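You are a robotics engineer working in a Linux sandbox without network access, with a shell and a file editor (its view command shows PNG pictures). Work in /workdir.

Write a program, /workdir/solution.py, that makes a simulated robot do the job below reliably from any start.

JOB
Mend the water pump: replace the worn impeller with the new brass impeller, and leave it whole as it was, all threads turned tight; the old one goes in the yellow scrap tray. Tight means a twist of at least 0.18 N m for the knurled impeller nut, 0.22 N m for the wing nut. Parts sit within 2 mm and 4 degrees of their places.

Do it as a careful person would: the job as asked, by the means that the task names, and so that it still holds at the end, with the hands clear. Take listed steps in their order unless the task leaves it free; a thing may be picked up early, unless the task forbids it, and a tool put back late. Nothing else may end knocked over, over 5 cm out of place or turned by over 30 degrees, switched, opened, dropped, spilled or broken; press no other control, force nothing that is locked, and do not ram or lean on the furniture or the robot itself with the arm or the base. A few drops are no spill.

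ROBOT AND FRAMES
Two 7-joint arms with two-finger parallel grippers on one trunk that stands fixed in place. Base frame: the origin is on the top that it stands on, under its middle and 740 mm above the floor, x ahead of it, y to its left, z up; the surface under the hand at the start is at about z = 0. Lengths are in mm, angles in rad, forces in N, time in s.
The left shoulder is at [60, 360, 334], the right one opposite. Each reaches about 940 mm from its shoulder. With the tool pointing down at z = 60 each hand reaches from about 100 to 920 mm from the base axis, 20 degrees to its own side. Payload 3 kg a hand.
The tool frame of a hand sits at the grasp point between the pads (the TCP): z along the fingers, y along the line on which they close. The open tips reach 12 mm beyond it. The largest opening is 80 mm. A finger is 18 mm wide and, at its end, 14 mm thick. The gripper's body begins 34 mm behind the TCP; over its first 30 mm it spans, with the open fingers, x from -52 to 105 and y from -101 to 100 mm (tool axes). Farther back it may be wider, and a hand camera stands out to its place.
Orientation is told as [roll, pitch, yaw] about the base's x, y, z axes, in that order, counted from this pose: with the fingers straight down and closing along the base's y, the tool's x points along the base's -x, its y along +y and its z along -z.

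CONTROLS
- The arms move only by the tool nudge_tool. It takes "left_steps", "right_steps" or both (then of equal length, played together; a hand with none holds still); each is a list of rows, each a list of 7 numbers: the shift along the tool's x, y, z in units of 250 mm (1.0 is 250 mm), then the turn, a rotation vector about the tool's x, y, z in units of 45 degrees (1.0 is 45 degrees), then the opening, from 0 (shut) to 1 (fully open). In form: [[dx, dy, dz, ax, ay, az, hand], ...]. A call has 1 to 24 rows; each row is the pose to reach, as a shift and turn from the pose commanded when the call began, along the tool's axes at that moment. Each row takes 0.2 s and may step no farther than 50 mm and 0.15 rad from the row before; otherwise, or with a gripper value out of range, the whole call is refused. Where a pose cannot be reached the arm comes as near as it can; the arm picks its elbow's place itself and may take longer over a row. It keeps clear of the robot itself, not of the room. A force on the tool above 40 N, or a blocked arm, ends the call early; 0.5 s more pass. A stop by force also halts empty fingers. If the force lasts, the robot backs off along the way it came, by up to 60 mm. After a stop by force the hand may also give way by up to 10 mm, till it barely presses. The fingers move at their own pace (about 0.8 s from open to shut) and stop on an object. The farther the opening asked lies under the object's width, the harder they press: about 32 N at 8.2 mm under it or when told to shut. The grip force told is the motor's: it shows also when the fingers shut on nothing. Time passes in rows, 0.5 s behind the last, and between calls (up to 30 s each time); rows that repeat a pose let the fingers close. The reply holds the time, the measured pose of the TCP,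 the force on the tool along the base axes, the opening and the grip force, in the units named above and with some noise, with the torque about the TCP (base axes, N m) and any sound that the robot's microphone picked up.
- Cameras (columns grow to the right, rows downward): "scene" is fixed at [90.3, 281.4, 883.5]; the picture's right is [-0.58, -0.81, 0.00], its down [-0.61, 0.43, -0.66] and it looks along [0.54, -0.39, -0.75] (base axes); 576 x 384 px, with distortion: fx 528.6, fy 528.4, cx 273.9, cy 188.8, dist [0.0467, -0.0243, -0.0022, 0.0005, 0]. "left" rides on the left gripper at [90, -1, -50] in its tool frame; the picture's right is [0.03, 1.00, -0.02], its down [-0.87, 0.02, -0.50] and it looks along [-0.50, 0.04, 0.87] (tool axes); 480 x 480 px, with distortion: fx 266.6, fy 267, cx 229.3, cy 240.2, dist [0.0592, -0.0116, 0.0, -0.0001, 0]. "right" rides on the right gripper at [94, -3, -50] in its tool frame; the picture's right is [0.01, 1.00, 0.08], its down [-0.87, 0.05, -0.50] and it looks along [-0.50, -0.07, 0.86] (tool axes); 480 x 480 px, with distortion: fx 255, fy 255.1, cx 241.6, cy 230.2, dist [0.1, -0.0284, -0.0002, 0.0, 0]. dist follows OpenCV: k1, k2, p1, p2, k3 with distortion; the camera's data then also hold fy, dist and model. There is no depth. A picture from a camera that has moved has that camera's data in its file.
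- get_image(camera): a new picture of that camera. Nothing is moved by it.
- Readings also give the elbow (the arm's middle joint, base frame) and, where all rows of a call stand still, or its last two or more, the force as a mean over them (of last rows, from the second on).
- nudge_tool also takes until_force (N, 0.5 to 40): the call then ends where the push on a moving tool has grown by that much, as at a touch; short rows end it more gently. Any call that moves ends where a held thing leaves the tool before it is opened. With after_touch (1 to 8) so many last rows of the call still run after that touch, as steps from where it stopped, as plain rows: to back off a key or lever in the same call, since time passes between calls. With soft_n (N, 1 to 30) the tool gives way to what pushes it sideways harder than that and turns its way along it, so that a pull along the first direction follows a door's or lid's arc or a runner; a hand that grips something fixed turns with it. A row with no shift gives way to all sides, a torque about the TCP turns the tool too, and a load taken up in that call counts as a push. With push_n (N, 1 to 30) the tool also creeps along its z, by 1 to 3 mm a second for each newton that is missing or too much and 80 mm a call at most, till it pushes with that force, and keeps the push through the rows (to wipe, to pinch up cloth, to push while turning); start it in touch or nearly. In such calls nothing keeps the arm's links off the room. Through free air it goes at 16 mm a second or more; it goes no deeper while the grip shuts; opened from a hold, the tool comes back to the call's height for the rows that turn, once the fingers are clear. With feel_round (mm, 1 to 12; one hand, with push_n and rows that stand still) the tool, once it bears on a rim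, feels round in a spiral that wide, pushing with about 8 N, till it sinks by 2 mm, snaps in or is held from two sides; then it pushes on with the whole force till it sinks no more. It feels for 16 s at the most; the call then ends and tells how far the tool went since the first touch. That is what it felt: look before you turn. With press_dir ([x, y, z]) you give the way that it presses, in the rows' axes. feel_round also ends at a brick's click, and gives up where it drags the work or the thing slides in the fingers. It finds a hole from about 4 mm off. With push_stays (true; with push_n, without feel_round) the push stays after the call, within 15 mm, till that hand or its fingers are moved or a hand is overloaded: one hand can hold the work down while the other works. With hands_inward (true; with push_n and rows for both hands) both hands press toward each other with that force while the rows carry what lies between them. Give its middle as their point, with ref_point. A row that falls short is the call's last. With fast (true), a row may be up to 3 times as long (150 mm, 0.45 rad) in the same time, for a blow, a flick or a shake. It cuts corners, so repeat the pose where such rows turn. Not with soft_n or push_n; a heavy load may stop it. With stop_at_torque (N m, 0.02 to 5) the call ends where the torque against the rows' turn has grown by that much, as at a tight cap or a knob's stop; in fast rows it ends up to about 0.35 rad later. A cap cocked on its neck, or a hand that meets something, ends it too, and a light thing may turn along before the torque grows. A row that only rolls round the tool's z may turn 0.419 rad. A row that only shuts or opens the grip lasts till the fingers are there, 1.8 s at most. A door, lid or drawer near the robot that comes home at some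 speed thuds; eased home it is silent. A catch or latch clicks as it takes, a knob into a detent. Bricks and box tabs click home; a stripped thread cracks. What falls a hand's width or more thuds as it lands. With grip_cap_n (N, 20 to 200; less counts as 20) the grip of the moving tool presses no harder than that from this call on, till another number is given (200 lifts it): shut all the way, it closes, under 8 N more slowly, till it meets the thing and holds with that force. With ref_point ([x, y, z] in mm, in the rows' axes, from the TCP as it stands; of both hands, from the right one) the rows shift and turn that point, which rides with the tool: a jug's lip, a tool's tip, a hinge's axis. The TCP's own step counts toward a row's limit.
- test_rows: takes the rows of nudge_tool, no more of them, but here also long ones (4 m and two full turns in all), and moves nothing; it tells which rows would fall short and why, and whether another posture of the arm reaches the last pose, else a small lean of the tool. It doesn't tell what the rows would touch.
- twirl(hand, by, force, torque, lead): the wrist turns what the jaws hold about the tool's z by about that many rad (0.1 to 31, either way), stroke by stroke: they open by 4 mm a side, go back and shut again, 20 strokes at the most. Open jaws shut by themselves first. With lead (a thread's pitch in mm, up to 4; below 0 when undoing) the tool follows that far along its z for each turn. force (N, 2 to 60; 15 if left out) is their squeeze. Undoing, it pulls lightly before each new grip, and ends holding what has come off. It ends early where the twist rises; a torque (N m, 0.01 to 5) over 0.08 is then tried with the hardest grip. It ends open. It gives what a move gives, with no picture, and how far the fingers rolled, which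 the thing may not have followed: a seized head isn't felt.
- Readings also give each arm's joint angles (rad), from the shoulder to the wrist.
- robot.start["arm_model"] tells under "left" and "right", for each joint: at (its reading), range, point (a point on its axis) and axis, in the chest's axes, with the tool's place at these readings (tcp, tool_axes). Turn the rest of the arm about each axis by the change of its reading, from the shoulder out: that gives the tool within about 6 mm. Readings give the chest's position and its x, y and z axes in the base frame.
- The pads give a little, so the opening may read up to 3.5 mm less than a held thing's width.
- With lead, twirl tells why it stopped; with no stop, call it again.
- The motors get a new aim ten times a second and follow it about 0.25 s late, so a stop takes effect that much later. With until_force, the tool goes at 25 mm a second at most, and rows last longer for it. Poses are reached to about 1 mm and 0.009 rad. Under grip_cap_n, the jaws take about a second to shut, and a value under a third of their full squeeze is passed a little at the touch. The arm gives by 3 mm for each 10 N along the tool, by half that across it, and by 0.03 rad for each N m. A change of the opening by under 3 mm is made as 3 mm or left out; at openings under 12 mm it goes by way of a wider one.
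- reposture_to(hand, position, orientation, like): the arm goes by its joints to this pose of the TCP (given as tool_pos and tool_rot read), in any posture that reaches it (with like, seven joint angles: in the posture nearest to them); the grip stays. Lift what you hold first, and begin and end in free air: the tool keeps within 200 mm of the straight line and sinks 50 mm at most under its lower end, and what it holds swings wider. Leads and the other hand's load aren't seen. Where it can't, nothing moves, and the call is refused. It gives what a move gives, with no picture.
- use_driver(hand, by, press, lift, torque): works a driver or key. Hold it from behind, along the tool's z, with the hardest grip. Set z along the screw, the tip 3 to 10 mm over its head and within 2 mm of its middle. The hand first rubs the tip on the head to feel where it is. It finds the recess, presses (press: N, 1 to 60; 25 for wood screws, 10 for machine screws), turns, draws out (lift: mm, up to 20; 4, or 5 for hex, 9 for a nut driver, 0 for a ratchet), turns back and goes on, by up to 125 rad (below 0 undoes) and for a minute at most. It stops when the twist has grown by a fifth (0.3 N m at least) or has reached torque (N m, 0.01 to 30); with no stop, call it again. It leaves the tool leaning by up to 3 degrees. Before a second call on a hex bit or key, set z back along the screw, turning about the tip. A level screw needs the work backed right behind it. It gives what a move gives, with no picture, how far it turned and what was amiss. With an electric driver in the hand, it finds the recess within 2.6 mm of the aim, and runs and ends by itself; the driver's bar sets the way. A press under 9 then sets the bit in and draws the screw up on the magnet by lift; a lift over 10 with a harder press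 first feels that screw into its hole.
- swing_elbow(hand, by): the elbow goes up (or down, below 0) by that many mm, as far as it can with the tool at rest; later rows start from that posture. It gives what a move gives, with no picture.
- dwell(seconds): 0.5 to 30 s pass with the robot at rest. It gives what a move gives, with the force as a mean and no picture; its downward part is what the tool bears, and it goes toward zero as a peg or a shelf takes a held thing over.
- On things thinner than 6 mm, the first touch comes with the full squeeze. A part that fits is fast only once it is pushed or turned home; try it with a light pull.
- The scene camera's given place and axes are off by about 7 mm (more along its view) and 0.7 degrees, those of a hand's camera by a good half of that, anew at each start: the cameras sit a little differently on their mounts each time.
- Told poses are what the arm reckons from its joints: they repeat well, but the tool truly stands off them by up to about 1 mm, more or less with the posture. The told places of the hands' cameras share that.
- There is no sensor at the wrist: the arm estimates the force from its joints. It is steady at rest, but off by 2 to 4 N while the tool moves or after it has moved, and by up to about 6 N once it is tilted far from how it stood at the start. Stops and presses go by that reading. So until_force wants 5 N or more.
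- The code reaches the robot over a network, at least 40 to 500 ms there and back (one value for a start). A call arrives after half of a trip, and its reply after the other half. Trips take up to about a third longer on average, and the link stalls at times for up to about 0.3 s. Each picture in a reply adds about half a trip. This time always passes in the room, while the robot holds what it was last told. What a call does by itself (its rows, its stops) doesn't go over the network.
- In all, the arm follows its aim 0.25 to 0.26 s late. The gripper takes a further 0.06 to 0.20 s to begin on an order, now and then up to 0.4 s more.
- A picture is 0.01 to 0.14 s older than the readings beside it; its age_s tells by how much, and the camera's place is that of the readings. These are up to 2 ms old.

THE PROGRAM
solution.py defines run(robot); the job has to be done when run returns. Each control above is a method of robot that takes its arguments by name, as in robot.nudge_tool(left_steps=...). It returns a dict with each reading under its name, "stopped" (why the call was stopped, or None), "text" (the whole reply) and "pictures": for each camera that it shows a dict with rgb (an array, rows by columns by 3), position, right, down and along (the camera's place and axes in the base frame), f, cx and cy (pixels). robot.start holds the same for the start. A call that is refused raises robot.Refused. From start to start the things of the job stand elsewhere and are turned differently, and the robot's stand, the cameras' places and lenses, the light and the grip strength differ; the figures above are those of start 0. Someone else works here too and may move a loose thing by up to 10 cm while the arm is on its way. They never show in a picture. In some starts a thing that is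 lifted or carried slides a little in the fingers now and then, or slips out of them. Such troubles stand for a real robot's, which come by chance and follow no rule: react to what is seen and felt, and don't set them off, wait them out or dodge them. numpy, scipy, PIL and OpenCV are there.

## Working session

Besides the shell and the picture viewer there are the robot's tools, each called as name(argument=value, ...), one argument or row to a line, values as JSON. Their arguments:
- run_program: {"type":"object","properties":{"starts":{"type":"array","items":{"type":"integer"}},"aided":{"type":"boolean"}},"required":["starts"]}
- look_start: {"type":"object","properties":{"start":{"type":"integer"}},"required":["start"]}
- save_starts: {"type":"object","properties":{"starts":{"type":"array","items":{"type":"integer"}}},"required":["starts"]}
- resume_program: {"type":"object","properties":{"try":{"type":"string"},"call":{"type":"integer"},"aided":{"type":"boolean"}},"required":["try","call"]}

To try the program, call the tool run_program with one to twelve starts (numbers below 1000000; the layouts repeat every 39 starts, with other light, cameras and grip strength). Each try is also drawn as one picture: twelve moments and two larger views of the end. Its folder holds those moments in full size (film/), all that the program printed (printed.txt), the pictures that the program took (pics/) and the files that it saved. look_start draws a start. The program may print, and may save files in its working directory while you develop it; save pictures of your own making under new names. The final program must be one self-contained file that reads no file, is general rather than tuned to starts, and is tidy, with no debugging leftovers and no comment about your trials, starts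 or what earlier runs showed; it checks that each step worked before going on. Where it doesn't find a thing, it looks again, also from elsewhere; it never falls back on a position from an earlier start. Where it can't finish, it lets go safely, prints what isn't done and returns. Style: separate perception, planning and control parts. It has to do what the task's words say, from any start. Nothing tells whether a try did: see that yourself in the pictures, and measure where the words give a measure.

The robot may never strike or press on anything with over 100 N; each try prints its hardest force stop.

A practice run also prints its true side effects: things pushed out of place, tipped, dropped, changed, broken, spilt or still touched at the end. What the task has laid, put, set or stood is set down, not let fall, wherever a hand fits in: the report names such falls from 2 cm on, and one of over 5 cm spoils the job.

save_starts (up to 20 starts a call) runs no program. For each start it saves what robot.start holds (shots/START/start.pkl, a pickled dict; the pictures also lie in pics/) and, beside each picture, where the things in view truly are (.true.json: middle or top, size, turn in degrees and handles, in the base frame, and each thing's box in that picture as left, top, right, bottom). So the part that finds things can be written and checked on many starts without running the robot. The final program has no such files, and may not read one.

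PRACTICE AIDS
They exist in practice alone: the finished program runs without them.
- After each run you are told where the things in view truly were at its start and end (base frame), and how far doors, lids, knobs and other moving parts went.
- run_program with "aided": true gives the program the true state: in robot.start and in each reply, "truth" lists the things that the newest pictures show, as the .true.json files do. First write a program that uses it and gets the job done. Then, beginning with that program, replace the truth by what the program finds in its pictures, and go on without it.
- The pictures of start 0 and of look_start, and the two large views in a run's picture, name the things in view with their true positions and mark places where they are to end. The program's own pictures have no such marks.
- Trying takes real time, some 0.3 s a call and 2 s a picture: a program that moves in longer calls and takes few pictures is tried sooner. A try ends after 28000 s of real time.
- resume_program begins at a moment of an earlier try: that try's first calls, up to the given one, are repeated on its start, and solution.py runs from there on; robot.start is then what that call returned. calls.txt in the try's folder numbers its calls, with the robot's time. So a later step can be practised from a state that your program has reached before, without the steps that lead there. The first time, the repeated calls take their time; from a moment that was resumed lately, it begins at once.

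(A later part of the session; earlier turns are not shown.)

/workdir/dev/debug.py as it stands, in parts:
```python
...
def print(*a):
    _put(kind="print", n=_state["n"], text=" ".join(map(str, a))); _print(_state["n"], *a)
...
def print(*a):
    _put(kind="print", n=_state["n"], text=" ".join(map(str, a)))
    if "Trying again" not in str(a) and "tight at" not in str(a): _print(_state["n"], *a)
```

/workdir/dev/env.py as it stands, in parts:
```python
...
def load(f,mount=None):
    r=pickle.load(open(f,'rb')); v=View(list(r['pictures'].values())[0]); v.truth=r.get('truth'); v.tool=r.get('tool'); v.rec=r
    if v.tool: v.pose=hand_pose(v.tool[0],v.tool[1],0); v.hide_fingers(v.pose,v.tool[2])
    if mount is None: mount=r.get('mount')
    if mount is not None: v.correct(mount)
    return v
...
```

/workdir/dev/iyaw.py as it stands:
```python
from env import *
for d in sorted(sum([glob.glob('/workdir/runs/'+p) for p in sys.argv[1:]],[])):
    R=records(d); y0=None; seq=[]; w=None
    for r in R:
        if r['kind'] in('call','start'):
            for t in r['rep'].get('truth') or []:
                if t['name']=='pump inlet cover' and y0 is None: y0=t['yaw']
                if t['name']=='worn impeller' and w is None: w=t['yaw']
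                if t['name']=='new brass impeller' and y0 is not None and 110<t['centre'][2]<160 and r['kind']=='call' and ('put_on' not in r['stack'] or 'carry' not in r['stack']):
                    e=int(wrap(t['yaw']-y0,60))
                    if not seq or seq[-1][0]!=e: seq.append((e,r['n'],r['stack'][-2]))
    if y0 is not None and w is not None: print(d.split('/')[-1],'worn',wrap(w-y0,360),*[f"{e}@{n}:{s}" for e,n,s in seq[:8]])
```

View /workdir/dev/a.png

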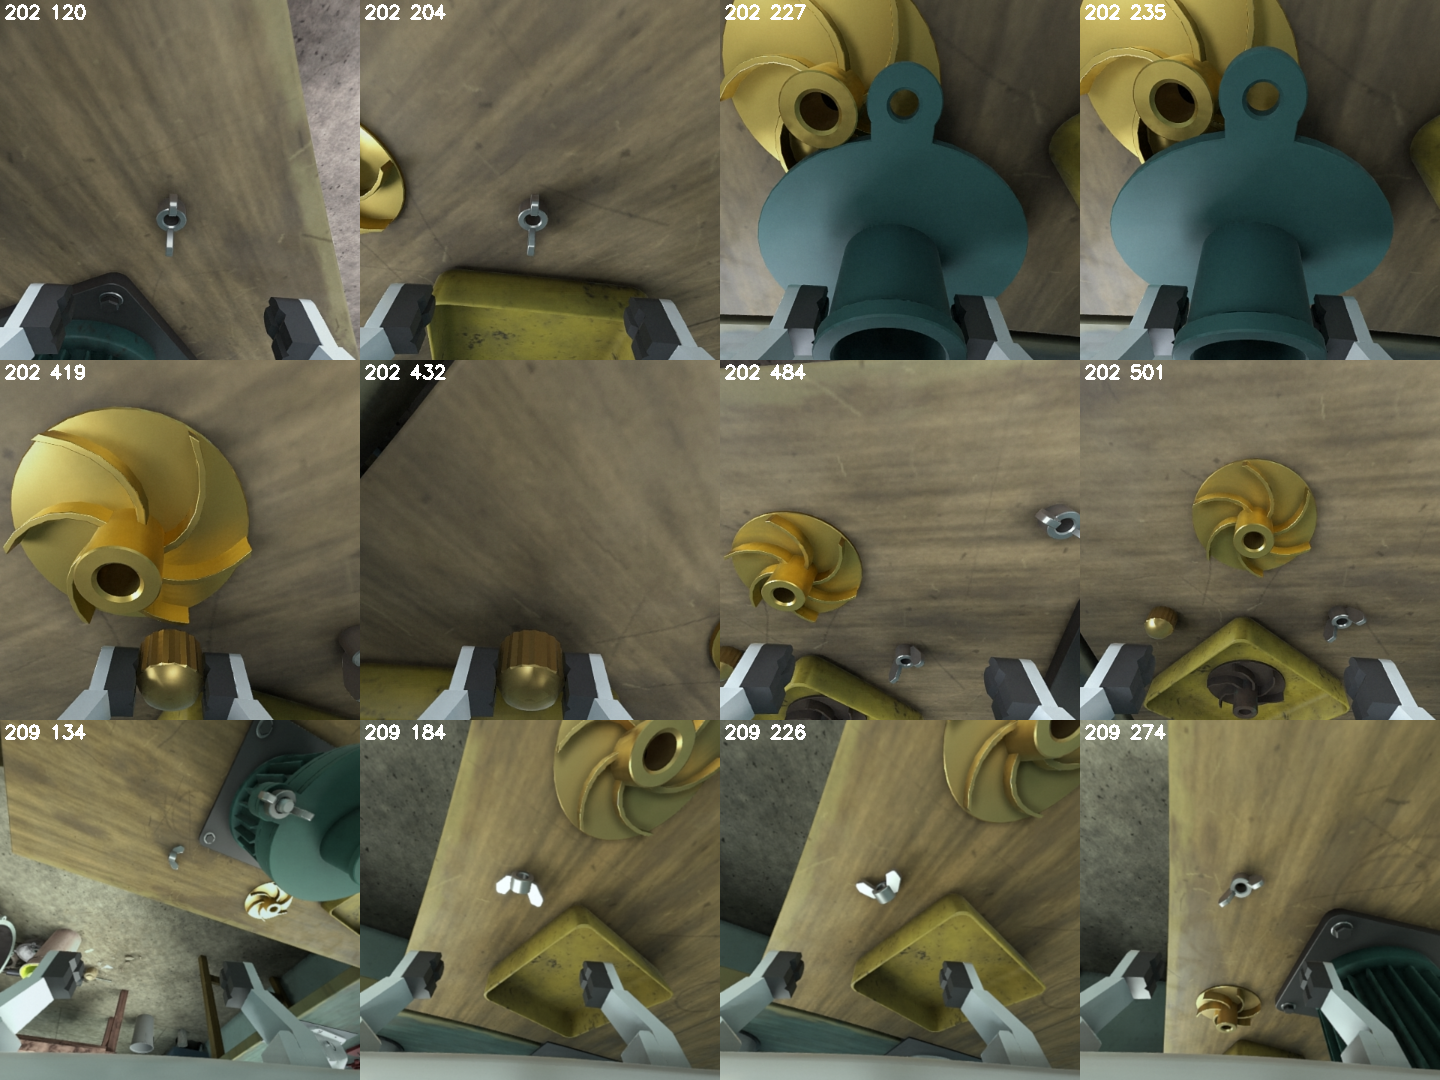

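```bash
cd /workdir/dev; cat > stale.py <<'E'
import pickle,glob,sys,numpy as np
for f in sorted(sum([glob.glob(f'../runs/{b}_*/log.pkl') for b in sys.argv[1:]],[])):
    h=open(f,'rb'); hunts=0; first=None; moved=None; stops=[]; trays=None; tm=None
    while True:
        try: e=pickle.load(h)
        except EOFError: break
        if e['kind'] in('call','start'):
            tr=e['rep'].get('truth') or []
            if isinstance(tr,dict): tr=tr.get('things',[])
            for t in tr:
                if 'brass' in str(t.get('name')):
                    p=np.array(t.get('middle'))
                    if first is None: first=p
                    elif moved is None and np.linalg.norm(p-first)>8 and 'fit' not in e.get('stack',[]): moved=(e['n'],round(float(np.linalg.norm(p-first))),e['stack'][1:3])
        if e['kind']=='call' and 'fit' in e['stack'] and moved is None: moved=False
        if e['kind']=='print' and ('met something' in e['text'] or 'under' in e['text']): stops.append(e['n'])
    if moved or stops: print(f.split('/')[2],moved,stops)
E
python stale.py 044 045 046 049
```

```text
Traceback (most recent call last):
  File "/workdir/dev/stale.py", line 14, in <module>
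    elif moved is None and np.linalg.norm(p-first)>8 and 'fit' not in e.get('stack',[]): moved=(e['n'],round(float(np.linalg.norm(p-first))),e['stack'][1:3])
                                          ~^~~~~~
TypeError: unsupported operand type(s) for -: 'NoneType' and 'NoneType'
```

```bash
cd /workdir/dev; grep -n "truth" lg.py iyaw.py | cut -c1-220 | head -5; python - <<'E'
import pickle
e=pickle.load(open('../runs/049_start202/log.pkl','rb')); print(str(e['rep'].get('truth'))[:500])
E
```

```text
lg.py:13:def tr(truth,name,p):
lg.py:14:    ts=[t for t in truth or [] if t['name']==NAMES.get(name,name)]
lg.py:19:    truth=None
lg.py:22:            rep=r['rep']; truth=rep.get('truth',truth); s=r['side']
lg.py:27:                t=tr(truth,r['held'],p)
[{'name': 'new brass impeller', 'centre': [473.0, 116.0, 7.0], 'size': [91.0, 91.0, 30.0], 'yaw': -10.0, 'tilt': 0, 'foot_top_z': [-7.0, 22.0]}, {'name': 'pump inlet cover', 'centre': [714.0, 52.0, 170.0], 'size': [175.0, 127.0, 52.0], 'yaw': -166.0, 'tilt': 0, 'foot_top_z': [145.0, 196.0]}, {'name': 'knurled impeller nut', 'centre': [714.0, 52.0, 170.0], 'size': [26.0, 26.0, 21.0], 'yaw': -166.0, 'tilt': 0, 'foot_top_z': [159.0, 180.0]}, {'name': 'wing nut', 'centre': [787.0, 71.0, 168.0], 'siz
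```

```bash
cd /workdir/dev; sed -i "s/t.get('middle')/t['centre']/" stale.py; python stale.py 044 045 046 049
```

```text
044_start45 False [246]
044_start66 False [385]
```

```bash
cd /workdir; cmp solution.py runs/048_start200/solution.py && echo same-as-048; cat src/*.py | cmp - solution.py && echo same-as-src; grep -c "harness\|pickle\|truth" solution.py; ls -d runs/05* 2>/dev/null
```

```text
same-as-048
same-as-src
0
```

run_program(
  starts=[212,213,214,215,216,217,218,219,220,221,222,223],
)

```text
start 212: the program ran to its end; ended at 1808 s after 879 calls; force stops 0; side effects: none; picture: runs/050_start212/film.png
truly, at the start (base frame, mm): new brass impeller middle [520.0, 326.0, 10.0], turned -15.0 degrees; pump inlet cover middle [763.0, 354.0, 160.0], turned -145.0 degrees; wing nut middle [820.0, 394.0, 157.0], turned -150.0 degrees; wing nut middle [707.0, 315.0, 157.0], turned 119.0 degrees; pan top [594.0, 124.0, 1.0], turned -137.0 degrees; yellow scrap tray middle [594.0, 124.0, 13.0], turned -137.0 degrees
truly, at the end (base frame, mm): pump inlet cover middle [764.0, 354.0, 160.0], turned -145.0 degrees; wing nut middle [820.0, 394.0, 156.0], turned -80.0 degrees; wing nut middle [707.0, 315.0, 156.0], turned -77.0 degrees; worn impeller middle [594.0, 121.0, 15.0], turned 180.0 degrees; pan top [594.0, 124.0, 1.0], turned -137.0 degrees; yellow scrap tray middle [594.0, 124.0, 13.0], turned -137.0 degrees
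Trying again, as the part slipped out of the fingers.
Trying again, as the part slipped out of the fingers.
The knurled nut is tight at 0.40 N m.
Trying again, as the part slipped out of the fingers.
The first wing nut is tight at 0.77 N m.
The second wing nut is tight at 0.88 N m.
The pump is mended.

start 213: the program ran to its end; ended at 1610 s after 835 calls; force stops 0; side effects: none; picture: runs/050_start213/film.png
truly, at the start (base frame, mm): new brass impeller middle [554.0, -81.0, 7.0], turned 93.0 degrees; pump inlet cover middle [646.0, -198.0, 150.0], turned 178.0 degrees; knurled impeller nut middle [646.0, -198.0, 149.0], turned 178.0 degrees; wing nut middle [712.0, -201.0, 146.0], turned -89.0 degrees; wing nut middle [581.0, -195.0, 147.0], turned -126.0 degrees; pan top [367.0, -218.0, -1.0], turned 173.0 degrees; leaflet middle [551.0, -475.0, 132.0], turned 178.0 degrees
truly, at the end (base frame, mm): new brass impeller middle [646.0, -198.0, 127.0], turned 177.0 degrees; pump inlet cover middle [646.0, -198.0, 150.0], turned 178.0 degrees; wing nut middle [712.0, -201.0, 146.0], turned 82.0 degrees; wing nut middle [581.0, -195.0, 146.0], turned 52.0 degrees; worn impeller middle [369.0, -220.0, 12.0], turned 175.0 degrees; pan top [367.0, -218.0, -1.0], turned 173.0 degrees; yellow scrap tray middle [367.0, -218.0, 11.0], turned 173.0 degrees; leaflet middle [551.0, -475.0, 132.0], turned 178.0 degrees
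Trying again, as the part slipped out of the fingers.
The knurled nut is tight at 0.44 N m.
The first wing nut is tight at 0.79 N m.
The second wing nut is tight at 0.64 N m.
The pump is mended.

start 214: the program ran to its end; ended at 1466 s after 833 calls; force stops 0; side effects: none; picture: runs/050_start214/film.png
truly, at the start (base frame, mm): new brass impeller middle [507.0, -145.0, 7.0], turned -12.0 degrees; pump inlet cover middle [644.0, -238.0, 154.0], turned 176.0 degrees; knurled impeller nut middle [644.0, -238.0, 155.0], turned -131.0 degrees; wing nut middle [711.0, -243.0, 150.0], turned 176.0 degrees; wing nut middle [576.0, -233.0, 150.0], turned 176.0 degrees; pan top [326.0, -235.0, -2.0], turned 171.0 degrees; leaflet middle [679.0, -481.0, 131.0], turned 172.0 degrees; yellow scrap tray middle [326.0, -235.0, 10.0], turned 171.0 degrees
truly, at the end (base frame, mm): new brass impeller middle [643.0, -238.0, 131.0], turned -64.0 degrees; pump inlet cover middle [644.0, -238.0, 154.0], turned 176.0 degrees; knurled impeller nut middle [644.0, -238.0, 154.0], turned 112.0 degrees; wing nut middle [711.0, -243.0, 150.0], turned 162.0 degrees; wing nut middle [576.0, -233.0, 150.0], turned 163.0 degrees; worn impeller middle [340.0, -228.0, 11.0], turned 150.0 degrees; pan top [326.0, -235.0, -2.0], turned 171.0 degrees; yellow scrap tray middle [326.0, -235.0, 10.0], turned 171.0 degrees
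The knurled nut is tight at 0.27 N m.
The first wing nut is tight at 0.63 N m.
The second wing nut is tight at 0.62 N m.
The pump is mended.

start 215: the program ran to its end; ended at 1252 s after 682 calls; force stops 0; side effects: none; picture: runs/050_start215/film.png
truly, at the start (base frame, mm): new brass impeller middle [463.0, -134.0, 10.0], turned 53.0 degrees; pump inlet cover middle [617.0, -260.0, 152.0], turned 179.0 degrees; knurled impeller nut middle [617.0, -260.0, 152.0], turned 179.0 degrees; wing nut middle [682.0, -261.0, 150.0], turned -108.0 degrees; wing nut middle [551.0, -258.0, 149.0], turned 179.0 degrees; pan top [324.0, -171.0, 1.0], turned 166.0 degrees; leaflet middle [527.0, -540.0, 131.0], turned 177.0 degrees
truly, at the end (base frame, mm): new brass impeller middle [617.0, -260.0, 130.0], turned 59.0 degrees; pump inlet cover middle [616.0, -260.0, 152.0], turned 178.0 degrees; knurled impeller nut middle [617.0, -260.0, 152.0], turned -67.0 degrees; wing nut middle [682.0, -261.0, 148.0], turned 66.0 degrees; wing nut middle [551.0, -258.0, 149.0], turned 73.0 degrees; worn impeller middle [323.0, -171.0, 14.0], turned -119.0 degrees; pan top [324.0, -171.0, 1.0], turned 166.0 degrees; yellow scrap tray middle [324.0, -171.0, 12.0], turned 166.0 degrees
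The knurled nut is tight at 0.35 N m.
The first wing nut is tight at 0.72 N m.
The second wing nut is tight at 0.77 N m.
The pump is mended.

start 216: the program ran to its end; ended at 1512 s after 824 calls; force stops 0; side effects: none; picture: runs/050_start216/film.png
truly, at the start (base frame, mm): new brass impeller middle [648.0, -46.0, 14.0], turned 137.0 degrees; pump inlet cover middle [677.0, -209.0, 168.0], turned 178.0 degrees; wing nut middle [749.0, -211.0, 164.0], turned 178.0 degrees; wing nut middle [606.0, -207.0, 164.0], turned 178.0 degrees; pan top [438.0, -142.0, 4.0], turned 106.0 degrees; leaflet middle [561.0, -420.0, 143.0], turned 177.0 degrees; yellow scrap tray middle [438.0, -142.0, 15.0], turned 106.0 degrees
truly, at the end (base frame, mm): new brass impeller middle [678.0, -209.0, 144.0], turned 178.0 degrees; pump inlet cover middle [678.0, -208.0, 168.0], turned 178.0 degrees; wing nut middle [749.0, -211.0, 164.0], turned -24.0 degrees; wing nut middle [606.0, -207.0, 164.0], turned -11.0 degrees; worn impeller middle [438.0, -144.0, 18.0], turned -179.0 degrees; pan top [438.0, -142.0, 4.0], turned 106.0 degrees; yellow scrap tray middle [438.0, -142.0, 15.0], turned 106.0 degrees; leaflet middle [561.0, -420.0, 143.0], turned 177.0 degrees
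The knurled nut is tight at 0.53 N m.
The first wing nut is tight at 0.85 N m.
The second wing nut is tight at 0.94 N m.
The pump is mended.

start 217: the program ran to its end; ended at 1567 s after 763 calls; force stops 0; side effects: none; picture: runs/050_start217/film.png
truly, at the start (base frame, mm): new brass impeller middle [569.0, -40.0, 6.0], turned 95.0 degrees; pump inlet cover middle [720.0, -116.0, 151.0], turned -178.0 degrees; knurled impeller nut middle [720.0, -116.0, 153.0], turned 97.0 degrees; wing nut middle [786.0, -114.0, 147.0], turned -178.0 degrees; wing nut middle [653.0, -119.0, 149.0], turned 113.0 degrees; pan top [457.0, -325.0, -3.0], turned 174.0 degrees
truly, at the end (base frame, mm): new brass impeller middle [719.0, -116.0, 128.0], turned 63.0 degrees; pump inlet cover middle [719.0, -116.0, 151.0], turned -178.0 degrees; knurled impeller nut middle [720.0, -116.0, 151.0], turned 157.0 degrees; wing nut middle [786.0, -114.0, 147.0], turned 170.0 degrees; wing nut middle [653.0, -119.0, 147.0], turned -7.0 degrees; worn impeller middle [458.0, -326.0, 10.0], turned 165.0 degrees; pan top [457.0, -325.0, -3.0], turned 174.0 degrees; yellow scrap tray middle [457.0, -325.0, 7.0], turned 174.0 degrees; leaflet middle [835.0, -368.0, 130.0], turned -179.0 degrees
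The knurled nut is tight at 0.43 N m.
The first wing nut is tight at 0.61 N m.
The second wing nut is tight at 0.73 N m.
The pump is mended.

start 218: the program ran to its end; ended at 2471 s after 1082 calls; force stops 0; side effects: none; picture: runs/050_start218/film.png
truly, at the start (base frame, mm): new brass impeller middle [577.0, 289.0, 3.0], turned 83.0 degrees; pump inlet cover middle [768.0, 231.0, 152.0], turned -150.0 degrees; knurled impeller nut middle [768.0, 231.0, 151.0], turned -150.0 degrees; wing nut middle [827.0, 265.0, 149.0], turned -95.0 degrees; wing nut middle [709.0, 197.0, 149.0], turned -161.0 degrees; pan top [616.0, 116.0, -6.0], turned -65.0 degrees; leaflet middle [777.0, -49.0, 133.0], turned -147.0 degrees
truly, at the end (base frame, mm): pump inlet cover middle [768.0, 232.0, 152.0], turned -150.0 degrees; knurled impeller nut middle [768.0, 231.0, 151.0], turned -10.0 degrees; wing nut middle [827.0, 265.0, 148.0], turned 102.0 degrees; wing nut middle [709.0, 197.0, 148.0], turned -103.0 degrees; worn impeller middle [616.0, 113.0, 7.0], turned -101.0 degrees; pan top [616.0, 116.0, -6.0], turned -65.0 degrees; yellow scrap tray middle [616.0, 116.0, 5.0], turned -65.0 degrees; leaflet middle [777.0, -49.0, 133.0], turned -147.0 degrees
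Trying again, as the part slipped out of the fingers.
Trying again, as the part slipped out of the fingers.
Trying again, as the part slipped out of the fingers.
The knurled nut is tight at 0.24 N m.
The first wing nut is tight at 0.88 N m.
The second wing nut is tight at 0.77 N m.
The pump is mended.

start 219: the program ran to its end; ended at 1720 s after 904 calls; force stops 0; side effects: none; picture: runs/050_start219/film.png
truly, at the start (base frame, mm): new brass impeller middle [512.0, -145.0, 8.0], turned 16.0 degrees; pump inlet cover middle [649.0, -245.0, 163.0], turned 179.0 degrees; knurled impeller nut middle [649.0, -245.0, 163.0], turned -16.0 degrees; wing nut middle [721.0, -247.0, 159.0], turned 179.0 degrees; wing nut middle [578.0, -244.0, 159.0], turned 179.0 degrees; pan top [402.0, -308.0, -2.0], turned -170.0 degrees; leaflet middle [633.0, -514.0, 133.0], turned 178.0 degrees
truly, at the end (base frame, mm): new brass impeller middle [650.0, -245.0, 139.0], turned -1.0 degrees; pump inlet cover middle [650.0, -245.0, 163.0], turned 179.0 degrees; knurled impeller nut middle [649.0, -245.0, 163.0], turned -85.0 degrees; wing nut middle [721.0, -247.0, 159.0], turned -106.0 degrees; wing nut middle [578.0, -244.0, 159.0], turned -104.0 degrees; worn impeller middle [403.0, -310.0, 12.0], turned 177.0 degrees; pan top [402.0, -308.0, -2.0], turned -170.0 degrees; yellow scrap tray middle [402.0, -308.0, 10.0], turned -170.0 degrees; leaflet middle [633.0, -514.0, 133.0], turned 178.0 degrees
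Trying again, as the part slipped out of the fingers.
The knurled nut is tight at 0.55 N m.
The first wing nut is tight at 0.61 N m.
The second wing nut is tight at 0.81 N m.
The pump is mended.

start 220: the program ran to its end; ended at 1553 s after 837 calls; force stops 0; side effects: none; picture: runs/050_start220/film.png
truly, at the start (base frame, mm): new brass impeller middle [632.0, 55.0, 10.0], turned -35.0 degrees; pump inlet cover middle [738.0, -57.0, 170.0], turned -166.0 degrees; knurled impeller nut middle [738.0, -57.0, 169.0], turned -166.0 degrees; wing nut middle [809.0, -39.0, 166.0], turned 45.0 degrees; wing nut middle [667.0, -75.0, 168.0], turned 140.0 degrees; pan top [447.0, -146.0, 0.0], turned -142.0 degrees; leaflet middle [785.0, -339.0, 123.0], turned -169.0 degrees
truly, at the end (base frame, mm): new brass impeller middle [738.0, -57.0, 145.0], turned 74.0 degrees; pump inlet cover middle [738.0, -57.0, 170.0], turned -166.0 degrees; knurled impeller nut middle [738.0, -57.0, 169.0], turned -57.0 degrees; wing nut middle [809.0, -39.0, 166.0], turned -6.0 degrees; wing nut middle [667.0, -75.0, 166.0], turned -109.0 degrees; worn impeller middle [448.0, -147.0, 14.0], turned -150.0 degrees; pan top [447.0, -146.0, 0.0], turned -142.0 degrees; yellow scrap tray middle [447.0, -146.0, 11.0], turned -142.0 degrees; leaflet middle [785.0, -339.0, 123.0], turned -169.0 degrees
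The knurled nut is tight at 0.25 N m.
Trying again, as the fingers missed the cover.
The first wing nut is tight at 0.68 N m.
The second wing nut is tight at 0.76 N m.
The pump is mended.

start 221: the program ran to its end; ended at 2168 s after 996 calls; force stops 0; side effects: none; picture: runs/050_start221/film.png
truly, at the start (base frame, mm): new brass impeller middle [489.0, 51.0, 10.0], turned -109.0 degrees; pump inlet cover middle [732.0, -46.0, 176.0], turned -173.0 degrees; knurled impeller nut middle [732.0, -46.0, 177.0], turned 171.0 degrees; wing nut middle [808.0, -37.0, 174.0], turned 47.0 degrees; wing nut middle [657.0, -54.0, 171.0], turned -173.0 degrees; pan top [426.0, -121.0, -1.0], turned -154.0 degrees; leaflet middle [734.0, -324.0, 136.0], turned -173.0 degrees
truly, at the end (base frame, mm): new brass impeller middle [733.0, -46.0, 150.0], turned -113.0 degrees; pump inlet cover middle [732.0, -46.0, 176.0], turned -173.0 degrees; knurled impeller nut middle [732.0, -46.0, 175.0], turned -66.0 degrees; wing nut middle [808.0, -37.0, 171.0], turned 41.0 degrees; wing nut middle [657.0, -54.0, 171.0], turned 143.0 degrees; worn impeller middle [426.0, -123.0, 14.0], turned -170.0 degrees; pan top [426.0, -121.0, -1.0], turned -154.0 degrees; yellow scrap tray middle [426.0, -121.0, 11.0], turned -154.0 degrees; leaflet middle [734.0, -324.0, 136.0], turned -173.0 degrees
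The knurled nut is tight at 0.45 N m.
The first wing nut is tight at 0.74 N m.
Trying again, as the part slipped out of the fingers.
Trying again, as the part slipped out of the fingers.
The second wing nut is tight at 0.94 N m.
The pump is mended.

start 222: the program ran to its end; ended at 1362 s after 768 calls; force stops 0; side effects: none; picture: runs/050_start222/film.png
truly, at the start (base frame, mm): new brass impeller middle [565.0, 377.0, 4.0], turned 121.0 degrees; pump inlet cover middle [754.0, 374.0, 150.0], turned -144.0 degrees; knurled impeller nut middle [754.0, 374.0, 150.0], turned -144.0 degrees; wing nut middle [808.0, 414.0, 148.0], turned 175.0 degrees; wing nut middle [699.0, 335.0, 147.0], turned 9.0 degrees; pan top [506.0, 223.0, -6.0], turned -128.0 degrees
truly, at the end (base frame, mm): pump inlet cover middle [754.0, 375.0, 150.0], turned -144.0 degrees; knurled impeller nut middle [754.0, 374.0, 150.0], turned -28.0 degrees; wing nut middle [808.0, 414.0, 146.0], turned -46.0 degrees; wing nut middle [699.0, 335.0, 146.0], turned -42.0 degrees; worn impeller middle [507.0, 221.0, 8.0], turned 180.0 degrees; pan top [506.0, 223.0, -6.0], turned -128.0 degrees; yellow scrap tray middle [506.0, 223.0, 5.0], turned -128.0 degrees; leaflet middle [870.0, 112.0, 132.0], turned -145.0 degrees
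The knurled nut is tight at 0.26 N m.
The first wing nut is tight at 0.80 N m.
The second wing nut is tight at 0.74 N m.
The pump is mended.

start 223: the program ran to its end; ended at 1420 s after 818 calls; force stops 0; side effects: none; picture: runs/050_start223/film.png
truly, at the start (base frame, mm): new brass impeller middle [464.0, 222.0, 5.0], turned 110.0 degrees; pump inlet cover middle [746.0, 279.0, 157.0], turned -148.0 degrees; knurled impeller nut middle [746.0, 279.0, 157.0], turned -148.0 degrees; wing nut middle [806.0, 316.0, 154.0], turned 15.0 degrees; wing nut middle [687.0, 241.0, 154.0], turned 127.0 degrees; pan top [602.0, 150.0, -5.0], turned -177.0 degrees; yellow scrap tray middle [602.0, 150.0, 6.0], turned -177.0 degrees
truly, at the end (base frame, mm): pump inlet cover middle [746.0, 278.0, 157.0], turned -148.0 degrees; knurled impeller nut middle [746.0, 279.0, 157.0], turned -23.0 degrees; wing nut middle [806.0, 316.0, 153.0], turned 132.0 degrees; wing nut middle [687.0, 241.0, 153.0], turned 114.0 degrees; worn impeller middle [602.0, 148.0, 9.0], turned -45.0 degrees; pan top [602.0, 150.0, -5.0], turned -177.0 degrees; yellow scrap tray middle [602.0, 150.0, 6.0], turned -177.0 degrees; leaflet middle [920.0, 67.0, 129.0], turned -150.0 degrees
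The knurled nut is tight at 0.31 N m.
The first wing nut is tight at 0.88 N m.
The second wing nut is tight at 0.76 N m.
The pump is mended.
```

```bash
cd /workdir/dev; cmp ../solution.py ../runs/050_start212/solution.py && echo same-as-run
python inside.py 050 "{212:(763,354,160),213:(646,-198,150),214:(644,-238,154),215:(617,-260,152),216:(677,-209,168),217:(720,-116,151),218:(768,231,152),219:(649,-245,163),220:(738,-57,170),221:(732,-46,176),222:(754,374,150),223:(746,279,157)}"; grep -c "slipped" ../runs/048_*/printed.txt ../runs/050_*/printed.txt | grep -v ":0"
```

```text
same-as-run
../runs/048_start200/printed.txt:1
../runs/048_start209/printed.txt:1
../runs/050_start212/printed.txt:3
../runs/050_start213/printed.txt:1
../runs/050_start218/printed.txt:3
../runs/050_start219/printed.txt:1
../runs/050_start221/printed.txt:2
```

View /workdir/dev/inside_050.png

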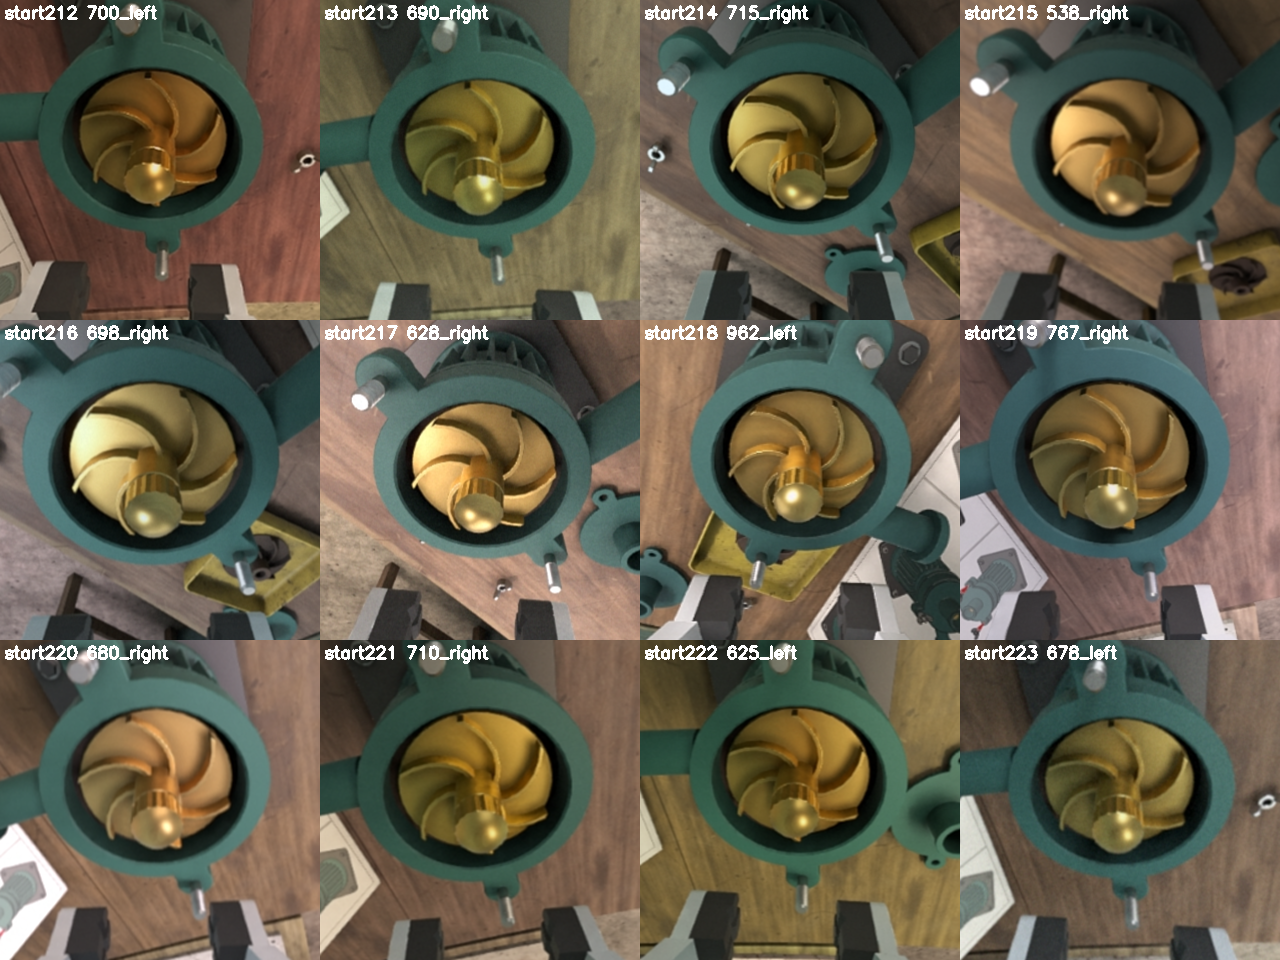

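run_program(
  starts=[224,225,226,227,228,229,230,231,232,233,234,235],
)

```text
start 224: the program ran to its end; ended at 1386 s after 701 calls; force stops 0; side effects: none; picture: runs/051_start224/film.png
truly, at the start (base frame, mm): new brass impeller middle [344.0, -108.0, 15.0], turned 149.0 degrees; pump inlet cover middle [648.0, -254.0, 181.0], turned 176.0 degrees; knurled impeller nut middle [648.0, -254.0, 182.0], turned -99.0 degrees; wing nut middle [724.0, -260.0, 176.0], turned 176.0 degrees; wing nut middle [572.0, -249.0, 178.0], turned -146.0 degrees; pan top [363.0, -287.0, 4.0], turned -178.0 degrees
truly, at the end (base frame, mm): new brass impeller middle [648.0, -254.0, 154.0], turned 116.0 degrees; pump inlet cover middle [648.0, -254.0, 181.0], turned 176.0 degrees; knurled impeller nut middle [648.0, -254.0, 180.0], turned -146.0 degrees; wing nut middle [724.0, -260.0, 176.0], turned -41.0 degrees; wing nut middle [572.0, -249.0, 176.0], turned 137.0 degrees; worn impeller middle [361.0, -288.0, 19.0], turned 165.0 degrees; pan top [363.0, -287.0, 4.0], turned -178.0 degrees; yellow scrap tray middle [363.0, -287.0, 16.0], turned -178.0 degrees; leaflet middle [676.0, -520.0, 128.0], turned 172.0 degrees
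The knurled nut is tight at 0.40 N m.
The first wing nut is tight at 0.87 N m.
The second wing nut is tight at 0.86 N m.
The pump is mended.

start 225: the program ran to its end; ended at 1593 s after 793 calls; force stops 0; side effects: none; picture: runs/051_start225/film.png
truly, at the start (base frame, mm): new brass impeller middle [553.0, 308.0, 13.0], turned -23.0 degrees; pump inlet cover middle [768.0, 289.0, 167.0], turned -149.0 degrees; knurled impeller nut middle [768.0, 289.0, 168.0], turned 74.0 degrees; wing nut middle [829.0, 325.0, 164.0], turned 29.0 degrees; wing nut middle [708.0, 252.0, 162.0], turned -149.0 degrees; pan top [531.0, 109.0, 3.0], turned -157.0 degrees; yellow scrap tray middle [531.0, 109.0, 13.0], turned -157.0 degrees
truly, at the end (base frame, mm): pump inlet cover middle [768.0, 289.0, 166.0], turned -149.0 degrees; knurled impeller nut middle [768.0, 289.0, 166.0], turned 31.0 degrees; wing nut middle [829.0, 325.0, 162.0], turned -15.0 degrees; wing nut middle [708.0, 252.0, 162.0], turned -46.0 degrees; worn impeller middle [531.0, 107.0, 17.0], turned 150.0 degrees; pan top [531.0, 109.0, 3.0], turned -157.0 degrees; yellow scrap tray middle [531.0, 109.0, 13.0], turned -157.0 degrees
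The knurled nut is tight at 0.26 N m.
The first wing nut is tight at 0.69 N m.
The second wing nut is tight at 0.75 N m.
The pump is mended.

start 226: the program ran to its end; ended at 1907 s after 916 calls; force stops 0; side effects: none; picture: runs/051_start226/film.png
truly, at the start (base frame, mm): new brass impeller middle [509.0, 81.0, 11.0], turned 108.0 degrees; pump inlet cover middle [712.0, -7.0, 170.0], turned -168.0 degrees; knurled impeller nut middle [712.0, -7.0, 170.0], turned -37.0 degrees; wing nut middle [784.0, 8.0, 166.0], turned -168.0 degrees; wing nut middle [640.0, -22.0, 169.0], turned -106.0 degrees; pan top [449.0, -174.0, 0.0], turned 164.0 degrees; yellow scrap tray middle [449.0, -174.0, 11.0], turned 164.0 degrees
truly, at the end (base frame, mm): pump inlet cover middle [712.0, -8.0, 170.0], turned -168.0 degrees; knurled impeller nut middle [712.0, -7.0, 170.0], turned 87.0 degrees; wing nut middle [784.0, 8.0, 166.0], turned -107.0 degrees; wing nut middle [640.0, -22.0, 166.0], turned -134.0 degrees; worn impeller middle [450.0, -174.0, 15.0], turned -152.0 degrees; pan top [449.0, -174.0, 0.0], turned 164.0 degrees; yellow scrap tray middle [449.0, -174.0, 11.0], turned 164.0 degrees; leaflet middle [822.0, -190.0, 120.0], turned -161.0 degrees
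Trying again, as the part slipped out of the fingers.
Trying again, as the part slipped out of the fingers.
The knurled nut is tight at 0.51 N m.
The first wing nut is tight at 0.62 N m.
The second wing nut is tight at 0.97 N m.
The pump is mended.

start 227: the program ran to its end; ended at 1004 s after 745 calls; force stops 0; side effects: none; picture: runs/051_start227/film.png
truly, at the start (base frame, mm): new brass impeller middle [13.0, -146.0, 5.0], turned -71.0 degrees; pump inlet cover middle [183.0, 42.0, 153.0], turned -97.0 degrees; knurled impeller nut middle [183.0, 42.0, 155.0], turned 141.0 degrees; wing nut middle [192.0, 109.0, 150.0], turned -78.0 degrees; wing nut middle [175.0, -25.0, 151.0], turned 14.0 degrees; pan top [242.0, -232.0, -4.0], turned -83.0 degrees; leaflet middle [448.0, 88.0, 132.0], turned -96.0 degrees; yellow scrap tray middle [242.0, -232.0, 7.0], turned -83.0 degrees
truly, at the end (base frame, mm): new brass impeller middle [183.0, 42.0, 130.0], turned -37.0 degrees; pump inlet cover middle [262.0, 222.0, 15.0], turned -97.0 degrees; wing nut middle [245.0, -98.0, 2.0], turned 135.0 degrees; worn impeller middle [256.0, -224.0, 9.0], turned -179.0 degrees; pan top [242.0, -232.0, -4.0], turned -83.0 degrees; leaflet middle [448.0, 88.0, 132.0], turned -96.0 degrees
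Trying again, as the arm refused a move (it found no way there; nothing moved).
Trying again, as the hand cannot get at the knurled nut.
Trying again, as the hand cannot get at the knurled nut.
Trying again, as the hand cannot get at the knurled nut.
Trying again, as the hand cannot get at the knurled nut.
Trying again, as the hand cannot get at the knurled nut.
Trying again, as the hand cannot get at the knurled nut.
Trying again, as the hand cannot get at the knurled nut.
Trying again, as the hand cannot get at the knurled nut.
Trying again, as the hand cannot get at the knurled nut.
Trying again, as the hand cannot get at the knurled nut.
Trying again, as the hand cannot get at the knurled nut.
Trying again, as the hand cannot get at the knurled nut.
Trying again, as the hand cannot get at the knurled nut.
Trying again, as the hand cannot get at the knurled nut.
Trying again, as the hand cannot get at the knurled nut.
Trying again, as the hand cannot get at the knurled nut.
Trying again, as the hand cannot get at the knurled nut.
Trying again, as the hand cannot get at the knurled nut.
Trying again, as the hand cannot get at the knurled nut.
Trying again, as the hand cannot get at the knurled nut.
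Giving up, as the hand cannot get at the knurled nut. Not done: screw on the knurled nut, fit the cover, screw on the first wing nut, screw on the second wing nut, check on the worn impeller.

start 228: the program ran to its end; ended at 1460 s after 778 calls; force stops 0; side effects: none; picture: runs/051_start228/film.png
truly, at the start (base frame, mm): new brass impeller middle [555.0, -108.0, 6.0], turned 144.0 degrees; pump inlet cover middle [624.0, -244.0, 155.0], turned 176.0 degrees; knurled impeller nut middle [624.0, -244.0, 155.0], turned 162.0 degrees; wing nut middle [692.0, -249.0, 151.0], turned 176.0 degrees; wing nut middle [556.0, -240.0, 151.0], turned 176.0 degrees; pan top [413.0, -267.0, -3.0], turned 29.0 degrees; leaflet middle [544.0, -525.0, 131.0], turned 175.0 degrees; yellow scrap tray middle [413.0, -267.0, 8.0], turned 29.0 degrees
truly, at the end (base frame, mm): new brass impeller middle [624.0, -244.0, 131.0], turned 116.0 degrees; pump inlet cover middle [625.0, -244.0, 155.0], turned 176.0 degrees; knurled impeller nut middle [624.0, -244.0, 154.0], turned 51.0 degrees; wing nut middle [692.0, -249.0, 151.0], turned 0.0 degrees; wing nut middle [556.0, -240.0, 151.0], turned -16.0 degrees; worn impeller middle [413.0, -268.0, 10.0], turned -165.0 degrees; pan top [413.0, -267.0, -3.0], turned 29.0 degrees; yellow scrap tray middle [413.0, -267.0, 8.0], turned 29.0 degrees; leaflet middle [544.0, -525.0, 131.0], turned 175.0 degrees
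Trying again, as the arm met something.
Trying again, as the arm met something.
Trying again, as the knurled nut needs another grip.
The knurled nut is tight at 0.56 N m.
The first wing nut is tight at 0.71 N m.
The second wing nut is tight at 0.87 N m.
The pump is mended.

start 229: the program ran to its end; ended at 1851 s after 827 calls; force stops 0; side effects: none; picture: runs/051_start229/film.png
truly, at the start (base frame, mm): new brass impeller middle [521.0, 56.0, 9.0], turned -33.0 degrees; pump inlet cover middle [725.0, -21.0, 176.0], turned -171.0 degrees; knurled impeller nut middle [725.0, -21.0, 178.0], turned 79.0 degrees; wing nut middle [801.0, -10.0, 172.0], turned -171.0 degrees; wing nut middle [649.0, -33.0, 172.0], turned -171.0 degrees; pan top [432.0, -129.0, -2.0], turned -154.0 degrees; leaflet middle [815.0, -252.0, 136.0], turned -173.0 degrees
truly, at the end (base frame, mm): new brass impeller middle [725.0, -21.0, 150.0], turned -51.0 degrees; pump inlet cover middle [725.0, -21.0, 176.0], turned -172.0 degrees; knurled impeller nut middle [725.0, -21.0, 176.0], turned 4.0 degrees; wing nut middle [801.0, -10.0, 172.0], turned -162.0 degrees; wing nut middle [649.0, -33.0, 172.0], turned 34.0 degrees; worn impeller middle [431.0, -130.0, 13.0], turned -165.0 degrees; pan top [432.0, -129.0, -2.0], turned -154.0 degrees; yellow scrap tray middle [432.0, -129.0, 8.0], turned -154.0 degrees
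The knurled nut is tight at 0.29 N m.
The first wing nut is tight at 0.91 N m.
The second wing nut is tight at 0.78 N m.
The pump is mended.

start 230: the program ran to its end; ended at 1391 s after 737 calls; force stops 0; side effects: none; picture: runs/051_start230/film.png
truly, at the start (base frame, mm): new brass impeller middle [341.0, -84.0, 13.0], turned -5.0 degrees; pump inlet cover middle [643.0, -222.0, 167.0], turned -177.0 degrees; knurled impeller nut middle [643.0, -222.0, 168.0], turned -59.0 degrees; wing nut middle [714.0, -219.0, 164.0], turned -75.0 degrees; wing nut middle [572.0, -226.0, 166.0], turned -86.0 degrees; pan top [432.0, -234.0, 3.0], turned -167.0 degrees; leaflet middle [615.0, -504.0, 142.0], turned -176.0 degrees
truly, at the end (base frame, mm): pump inlet cover middle [644.0, -222.0, 167.0], turned -177.0 degrees; knurled impeller nut middle [643.0, -222.0, 167.0], turned -131.0 degrees; wing nut middle [714.0, -219.0, 163.0], turned -159.0 degrees; wing nut middle [572.0, -226.0, 163.0], turned -171.0 degrees; worn impeller middle [433.0, -234.0, 17.0], turned -180.0 degrees; pan top [432.0, -234.0, 3.0], turned -167.0 degrees; yellow scrap tray middle [432.0, -234.0, 14.0], turned -167.0 degrees; leaflet middle [615.0, -504.0, 142.0], turned -176.0 degrees
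The knurled nut is tight at 0.56 N m.
The first wing nut is tight at 0.84 N m.
The second wing nut is tight at 0.83 N m.
The pump is mended.

start 231: the program ran to its end; ended at 1471 s after 780 calls; force stops 0; side effects: none; picture: runs/051_start231/film.png
truly, at the start (base frame, mm): new brass impeller middle [403.0, -75.0, 8.0], turned -6.0 degrees; pump inlet cover middle [662.0, -223.0, 168.0], turned 177.0 degrees; knurled impeller nut middle [662.0, -223.0, 170.0], turned -5.0 degrees; wing nut middle [735.0, -226.0, 166.0], turned 27.0 degrees; wing nut middle [588.0, -219.0, 164.0], turned 177.0 degrees; pan top [352.0, -297.0, -2.0], turned 146.0 degrees; yellow scrap tray middle [352.0, -297.0, 10.0], turned 146.0 degrees
truly, at the end (base frame, mm): new brass impeller middle [662.0, -223.0, 143.0], turned -3.0 degrees; pump inlet cover middle [662.0, -222.0, 168.0], turned 177.0 degrees; knurled impeller nut middle [662.0, -223.0, 168.0], turned -172.0 degrees; wing nut middle [735.0, -226.0, 164.0], turned -131.0 degrees; wing nut middle [588.0, -219.0, 164.0], turned 46.0 degrees; worn impeller middle [364.0, -295.0, 12.0], turned 131.0 degrees; pan top [352.0, -297.0, -2.0], turned 146.0 degrees; yellow scrap tray middle [352.0, -297.0, 10.0], turned 146.0 degrees; leaflet middle [670.0, -486.0, 130.0], turned 178.0 degrees
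The knurled nut is tight at 0.52 N m.
The first wing nut is tight at 0.72 N m.
The second wing nut is tight at 0.54 N m.
The pump is mended.

start 232: the program ran to its end; ended at 1333 s after 724 calls; force stops 1, the hardest at 40 N; side effects: none; picture: runs/051_start232/film.png
truly, at the start (base frame, mm): new brass impeller middle [441.0, -98.0, 12.0], turned 10.0 degrees; pump inlet cover middle [621.0, -195.0, 170.0], turned -178.0 degrees; knurled impeller nut middle [621.0, -195.0, 172.0], turned 32.0 degrees; wing nut middle [694.0, -192.0, 168.0], turned -92.0 degrees; wing nut middle [549.0, -198.0, 168.0], turned 1.0 degrees; pan top [377.0, -335.0, 2.0], turned -157.0 degrees
truly, at the end (base frame, mm): new brass impeller middle [621.0, -195.0, 145.0], turned 2.0 degrees; pump inlet cover middle [622.0, -195.0, 170.0], turned -178.0 degrees; knurled impeller nut middle [621.0, -195.0, 170.0], turned -62.0 degrees; wing nut middle [694.0, -192.0, 166.0], turned -6.0 degrees; wing nut middle [549.0, -198.0, 166.0], turned -12.0 degrees; worn impeller middle [377.0, -337.0, 16.0], turned -180.0 degrees; pan top [377.0, -335.0, 2.0], turned -157.0 degrees; yellow scrap tray middle [377.0, -335.0, 13.0], turned -157.0 degrees; leaflet middle [708.0, -432.0, 123.0], turned 179.0 degrees
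Trying again, as the part slipped out of the fingers.
The knurled nut is tight at 0.50 N m.
Trying again, as the part slipped out of the fingers.
Trying again, as the arm met something.
The first wing nut is tight at 0.83 N m.
The second wing nut is tight at 0.76 N m.
The pump is mended.

start 233: the program ran to its end; ended at 1559 s after 733 calls; force stops 0; side effects: none; picture: runs/051_start233/film.png
truly, at the start (base frame, mm): new brass impeller middle [388.0, -126.0, 12.0], turned -49.0 degrees; pump inlet cover middle [643.0, -246.0, 166.0], turned 175.0 degrees; knurled impeller nut middle [643.0, -246.0, 166.0], turned -73.0 degrees; wing nut middle [713.0, -252.0, 162.0], turned -69.0 degrees; wing nut middle [572.0, -240.0, 163.0], turned 141.0 degrees; pan top [336.0, -287.0, 2.0], turned 173.0 degrees; yellow scrap tray middle [336.0, -287.0, 12.0], turned 173.0 degrees
truly, at the end (base frame, mm): new brass impeller middle [642.0, -246.0, 142.0], turned -64.0 degrees; pump inlet cover middle [643.0, -246.0, 166.0], turned 176.0 degrees; knurled impeller nut middle [643.0, -246.0, 166.0], turned -100.0 degrees; wing nut middle [713.0, -252.0, 162.0], turned 54.0 degrees; wing nut middle [572.0, -240.0, 162.0], turned -131.0 degrees; worn impeller middle [359.0, -282.0, 16.0], turned 150.0 degrees; pan top [336.0, -287.0, 2.0], turned 173.0 degrees; yellow scrap tray middle [336.0, -287.0, 12.0], turned 173.0 degrees; leaflet middle [698.0, -473.0, 132.0], turned 162.0 degrees
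The knurled nut is tight at 0.54 N m.
The first wing nut is tight at 0.85 N m.
The second wing nut is tight at 0.88 N m.
The pump is mended.

start 234: the program ran to its end; ended at 1720 s after 958 calls; force stops 0; side effects: none; picture: runs/051_start234/film.png
truly, at the start (base frame, mm): new brass impeller middle [545.0, 61.0, 13.0], turned 98.0 degrees; pump inlet cover middle [705.0, -5.0, 158.0], turned -170.0 degrees; knurled impeller nut middle [705.0, -5.0, 158.0], turned -170.0 degrees; wing nut middle [770.0, 6.0, 154.0], turned -170.0 degrees; wing nut middle [639.0, -16.0, 154.0], turned -170.0 degrees; pan top [431.0, -86.0, 4.0], turned -154.0 degrees; leaflet middle [700.0, -284.0, 142.0], turned -169.0 degrees
truly, at the end (base frame, mm): pump inlet cover middle [705.0, -5.0, 158.0], turned -170.0 degrees; knurled impeller nut middle [705.0, -5.0, 158.0], turned 60.0 degrees; wing nut middle [770.0, 6.0, 154.0], turned 133.0 degrees; wing nut middle [639.0, -16.0, 154.0], turned -47.0 degrees; worn impeller middle [431.0, -87.0, 17.0], turned 180.0 degrees; pan top [431.0, -86.0, 4.0], turned -154.0 degrees; yellow scrap tray middle [431.0, -86.0, 15.0], turned -154.0 degrees; leaflet middle [700.0, -284.0, 142.0], turned -169.0 degrees
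Trying again, as the part slipped out of the fingers.
The knurled nut is tight at 0.43 N m.
The first wing nut is tight at 0.91 N m.
The second wing nut is tight at 0.87 N m.
The pump is mended.

start 235: the program ran to its end; ended at 1632 s after 776 calls; force stops 0; side effects: none; picture: runs/051_start235/film.png
truly, at the start (base frame, mm): new brass impeller middle [357.0, -73.0, 5.0], turned -156.0 degrees; pump inlet cover middle [704.0, -174.0, 171.0], turned -178.0 degrees; knurled impeller nut middle [704.0, -174.0, 173.0], turned 148.0 degrees; wing nut middle [780.0, -170.0, 167.0], turned -65.0 degrees; wing nut middle [628.0, -177.0, 166.0], turned -178.0 degrees; pan top [432.0, -258.0, -6.0], turned 167.0 degrees; leaflet middle [704.0, -451.0, 114.0], turned -176.0 degrees; yellow scrap tray middle [432.0, -258.0, 6.0], turned 167.0 degrees
truly, at the end (base frame, mm): new brass impeller middle [704.0, -174.0, 145.0], turned -178.0 degrees; pump inlet cover middle [704.0, -174.0, 171.0], turned -177.0 degrees; knurled impeller nut middle [704.0, -174.0, 170.0], turned 37.0 degrees; wing nut middle [780.0, -170.0, 166.0], turned 148.0 degrees; wing nut middle [628.0, -177.0, 166.0], turned -34.0 degrees; worn impeller middle [431.0, -259.0, 9.0], turned 165.0 degrees; pan top [432.0, -258.0, -6.0], turned 167.0 degrees; yellow scrap tray middle [432.0, -258.0, 6.0], turned 167.0 degrees; leaflet middle [704.0, -451.0, 114.0], turned -176.0 degrees
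The knurled nut is tight at 0.58 N m.
The first wing nut is tight at 0.90 N m.
The second wing nut is tight at 0.74 N m.
The pump is mended.
```

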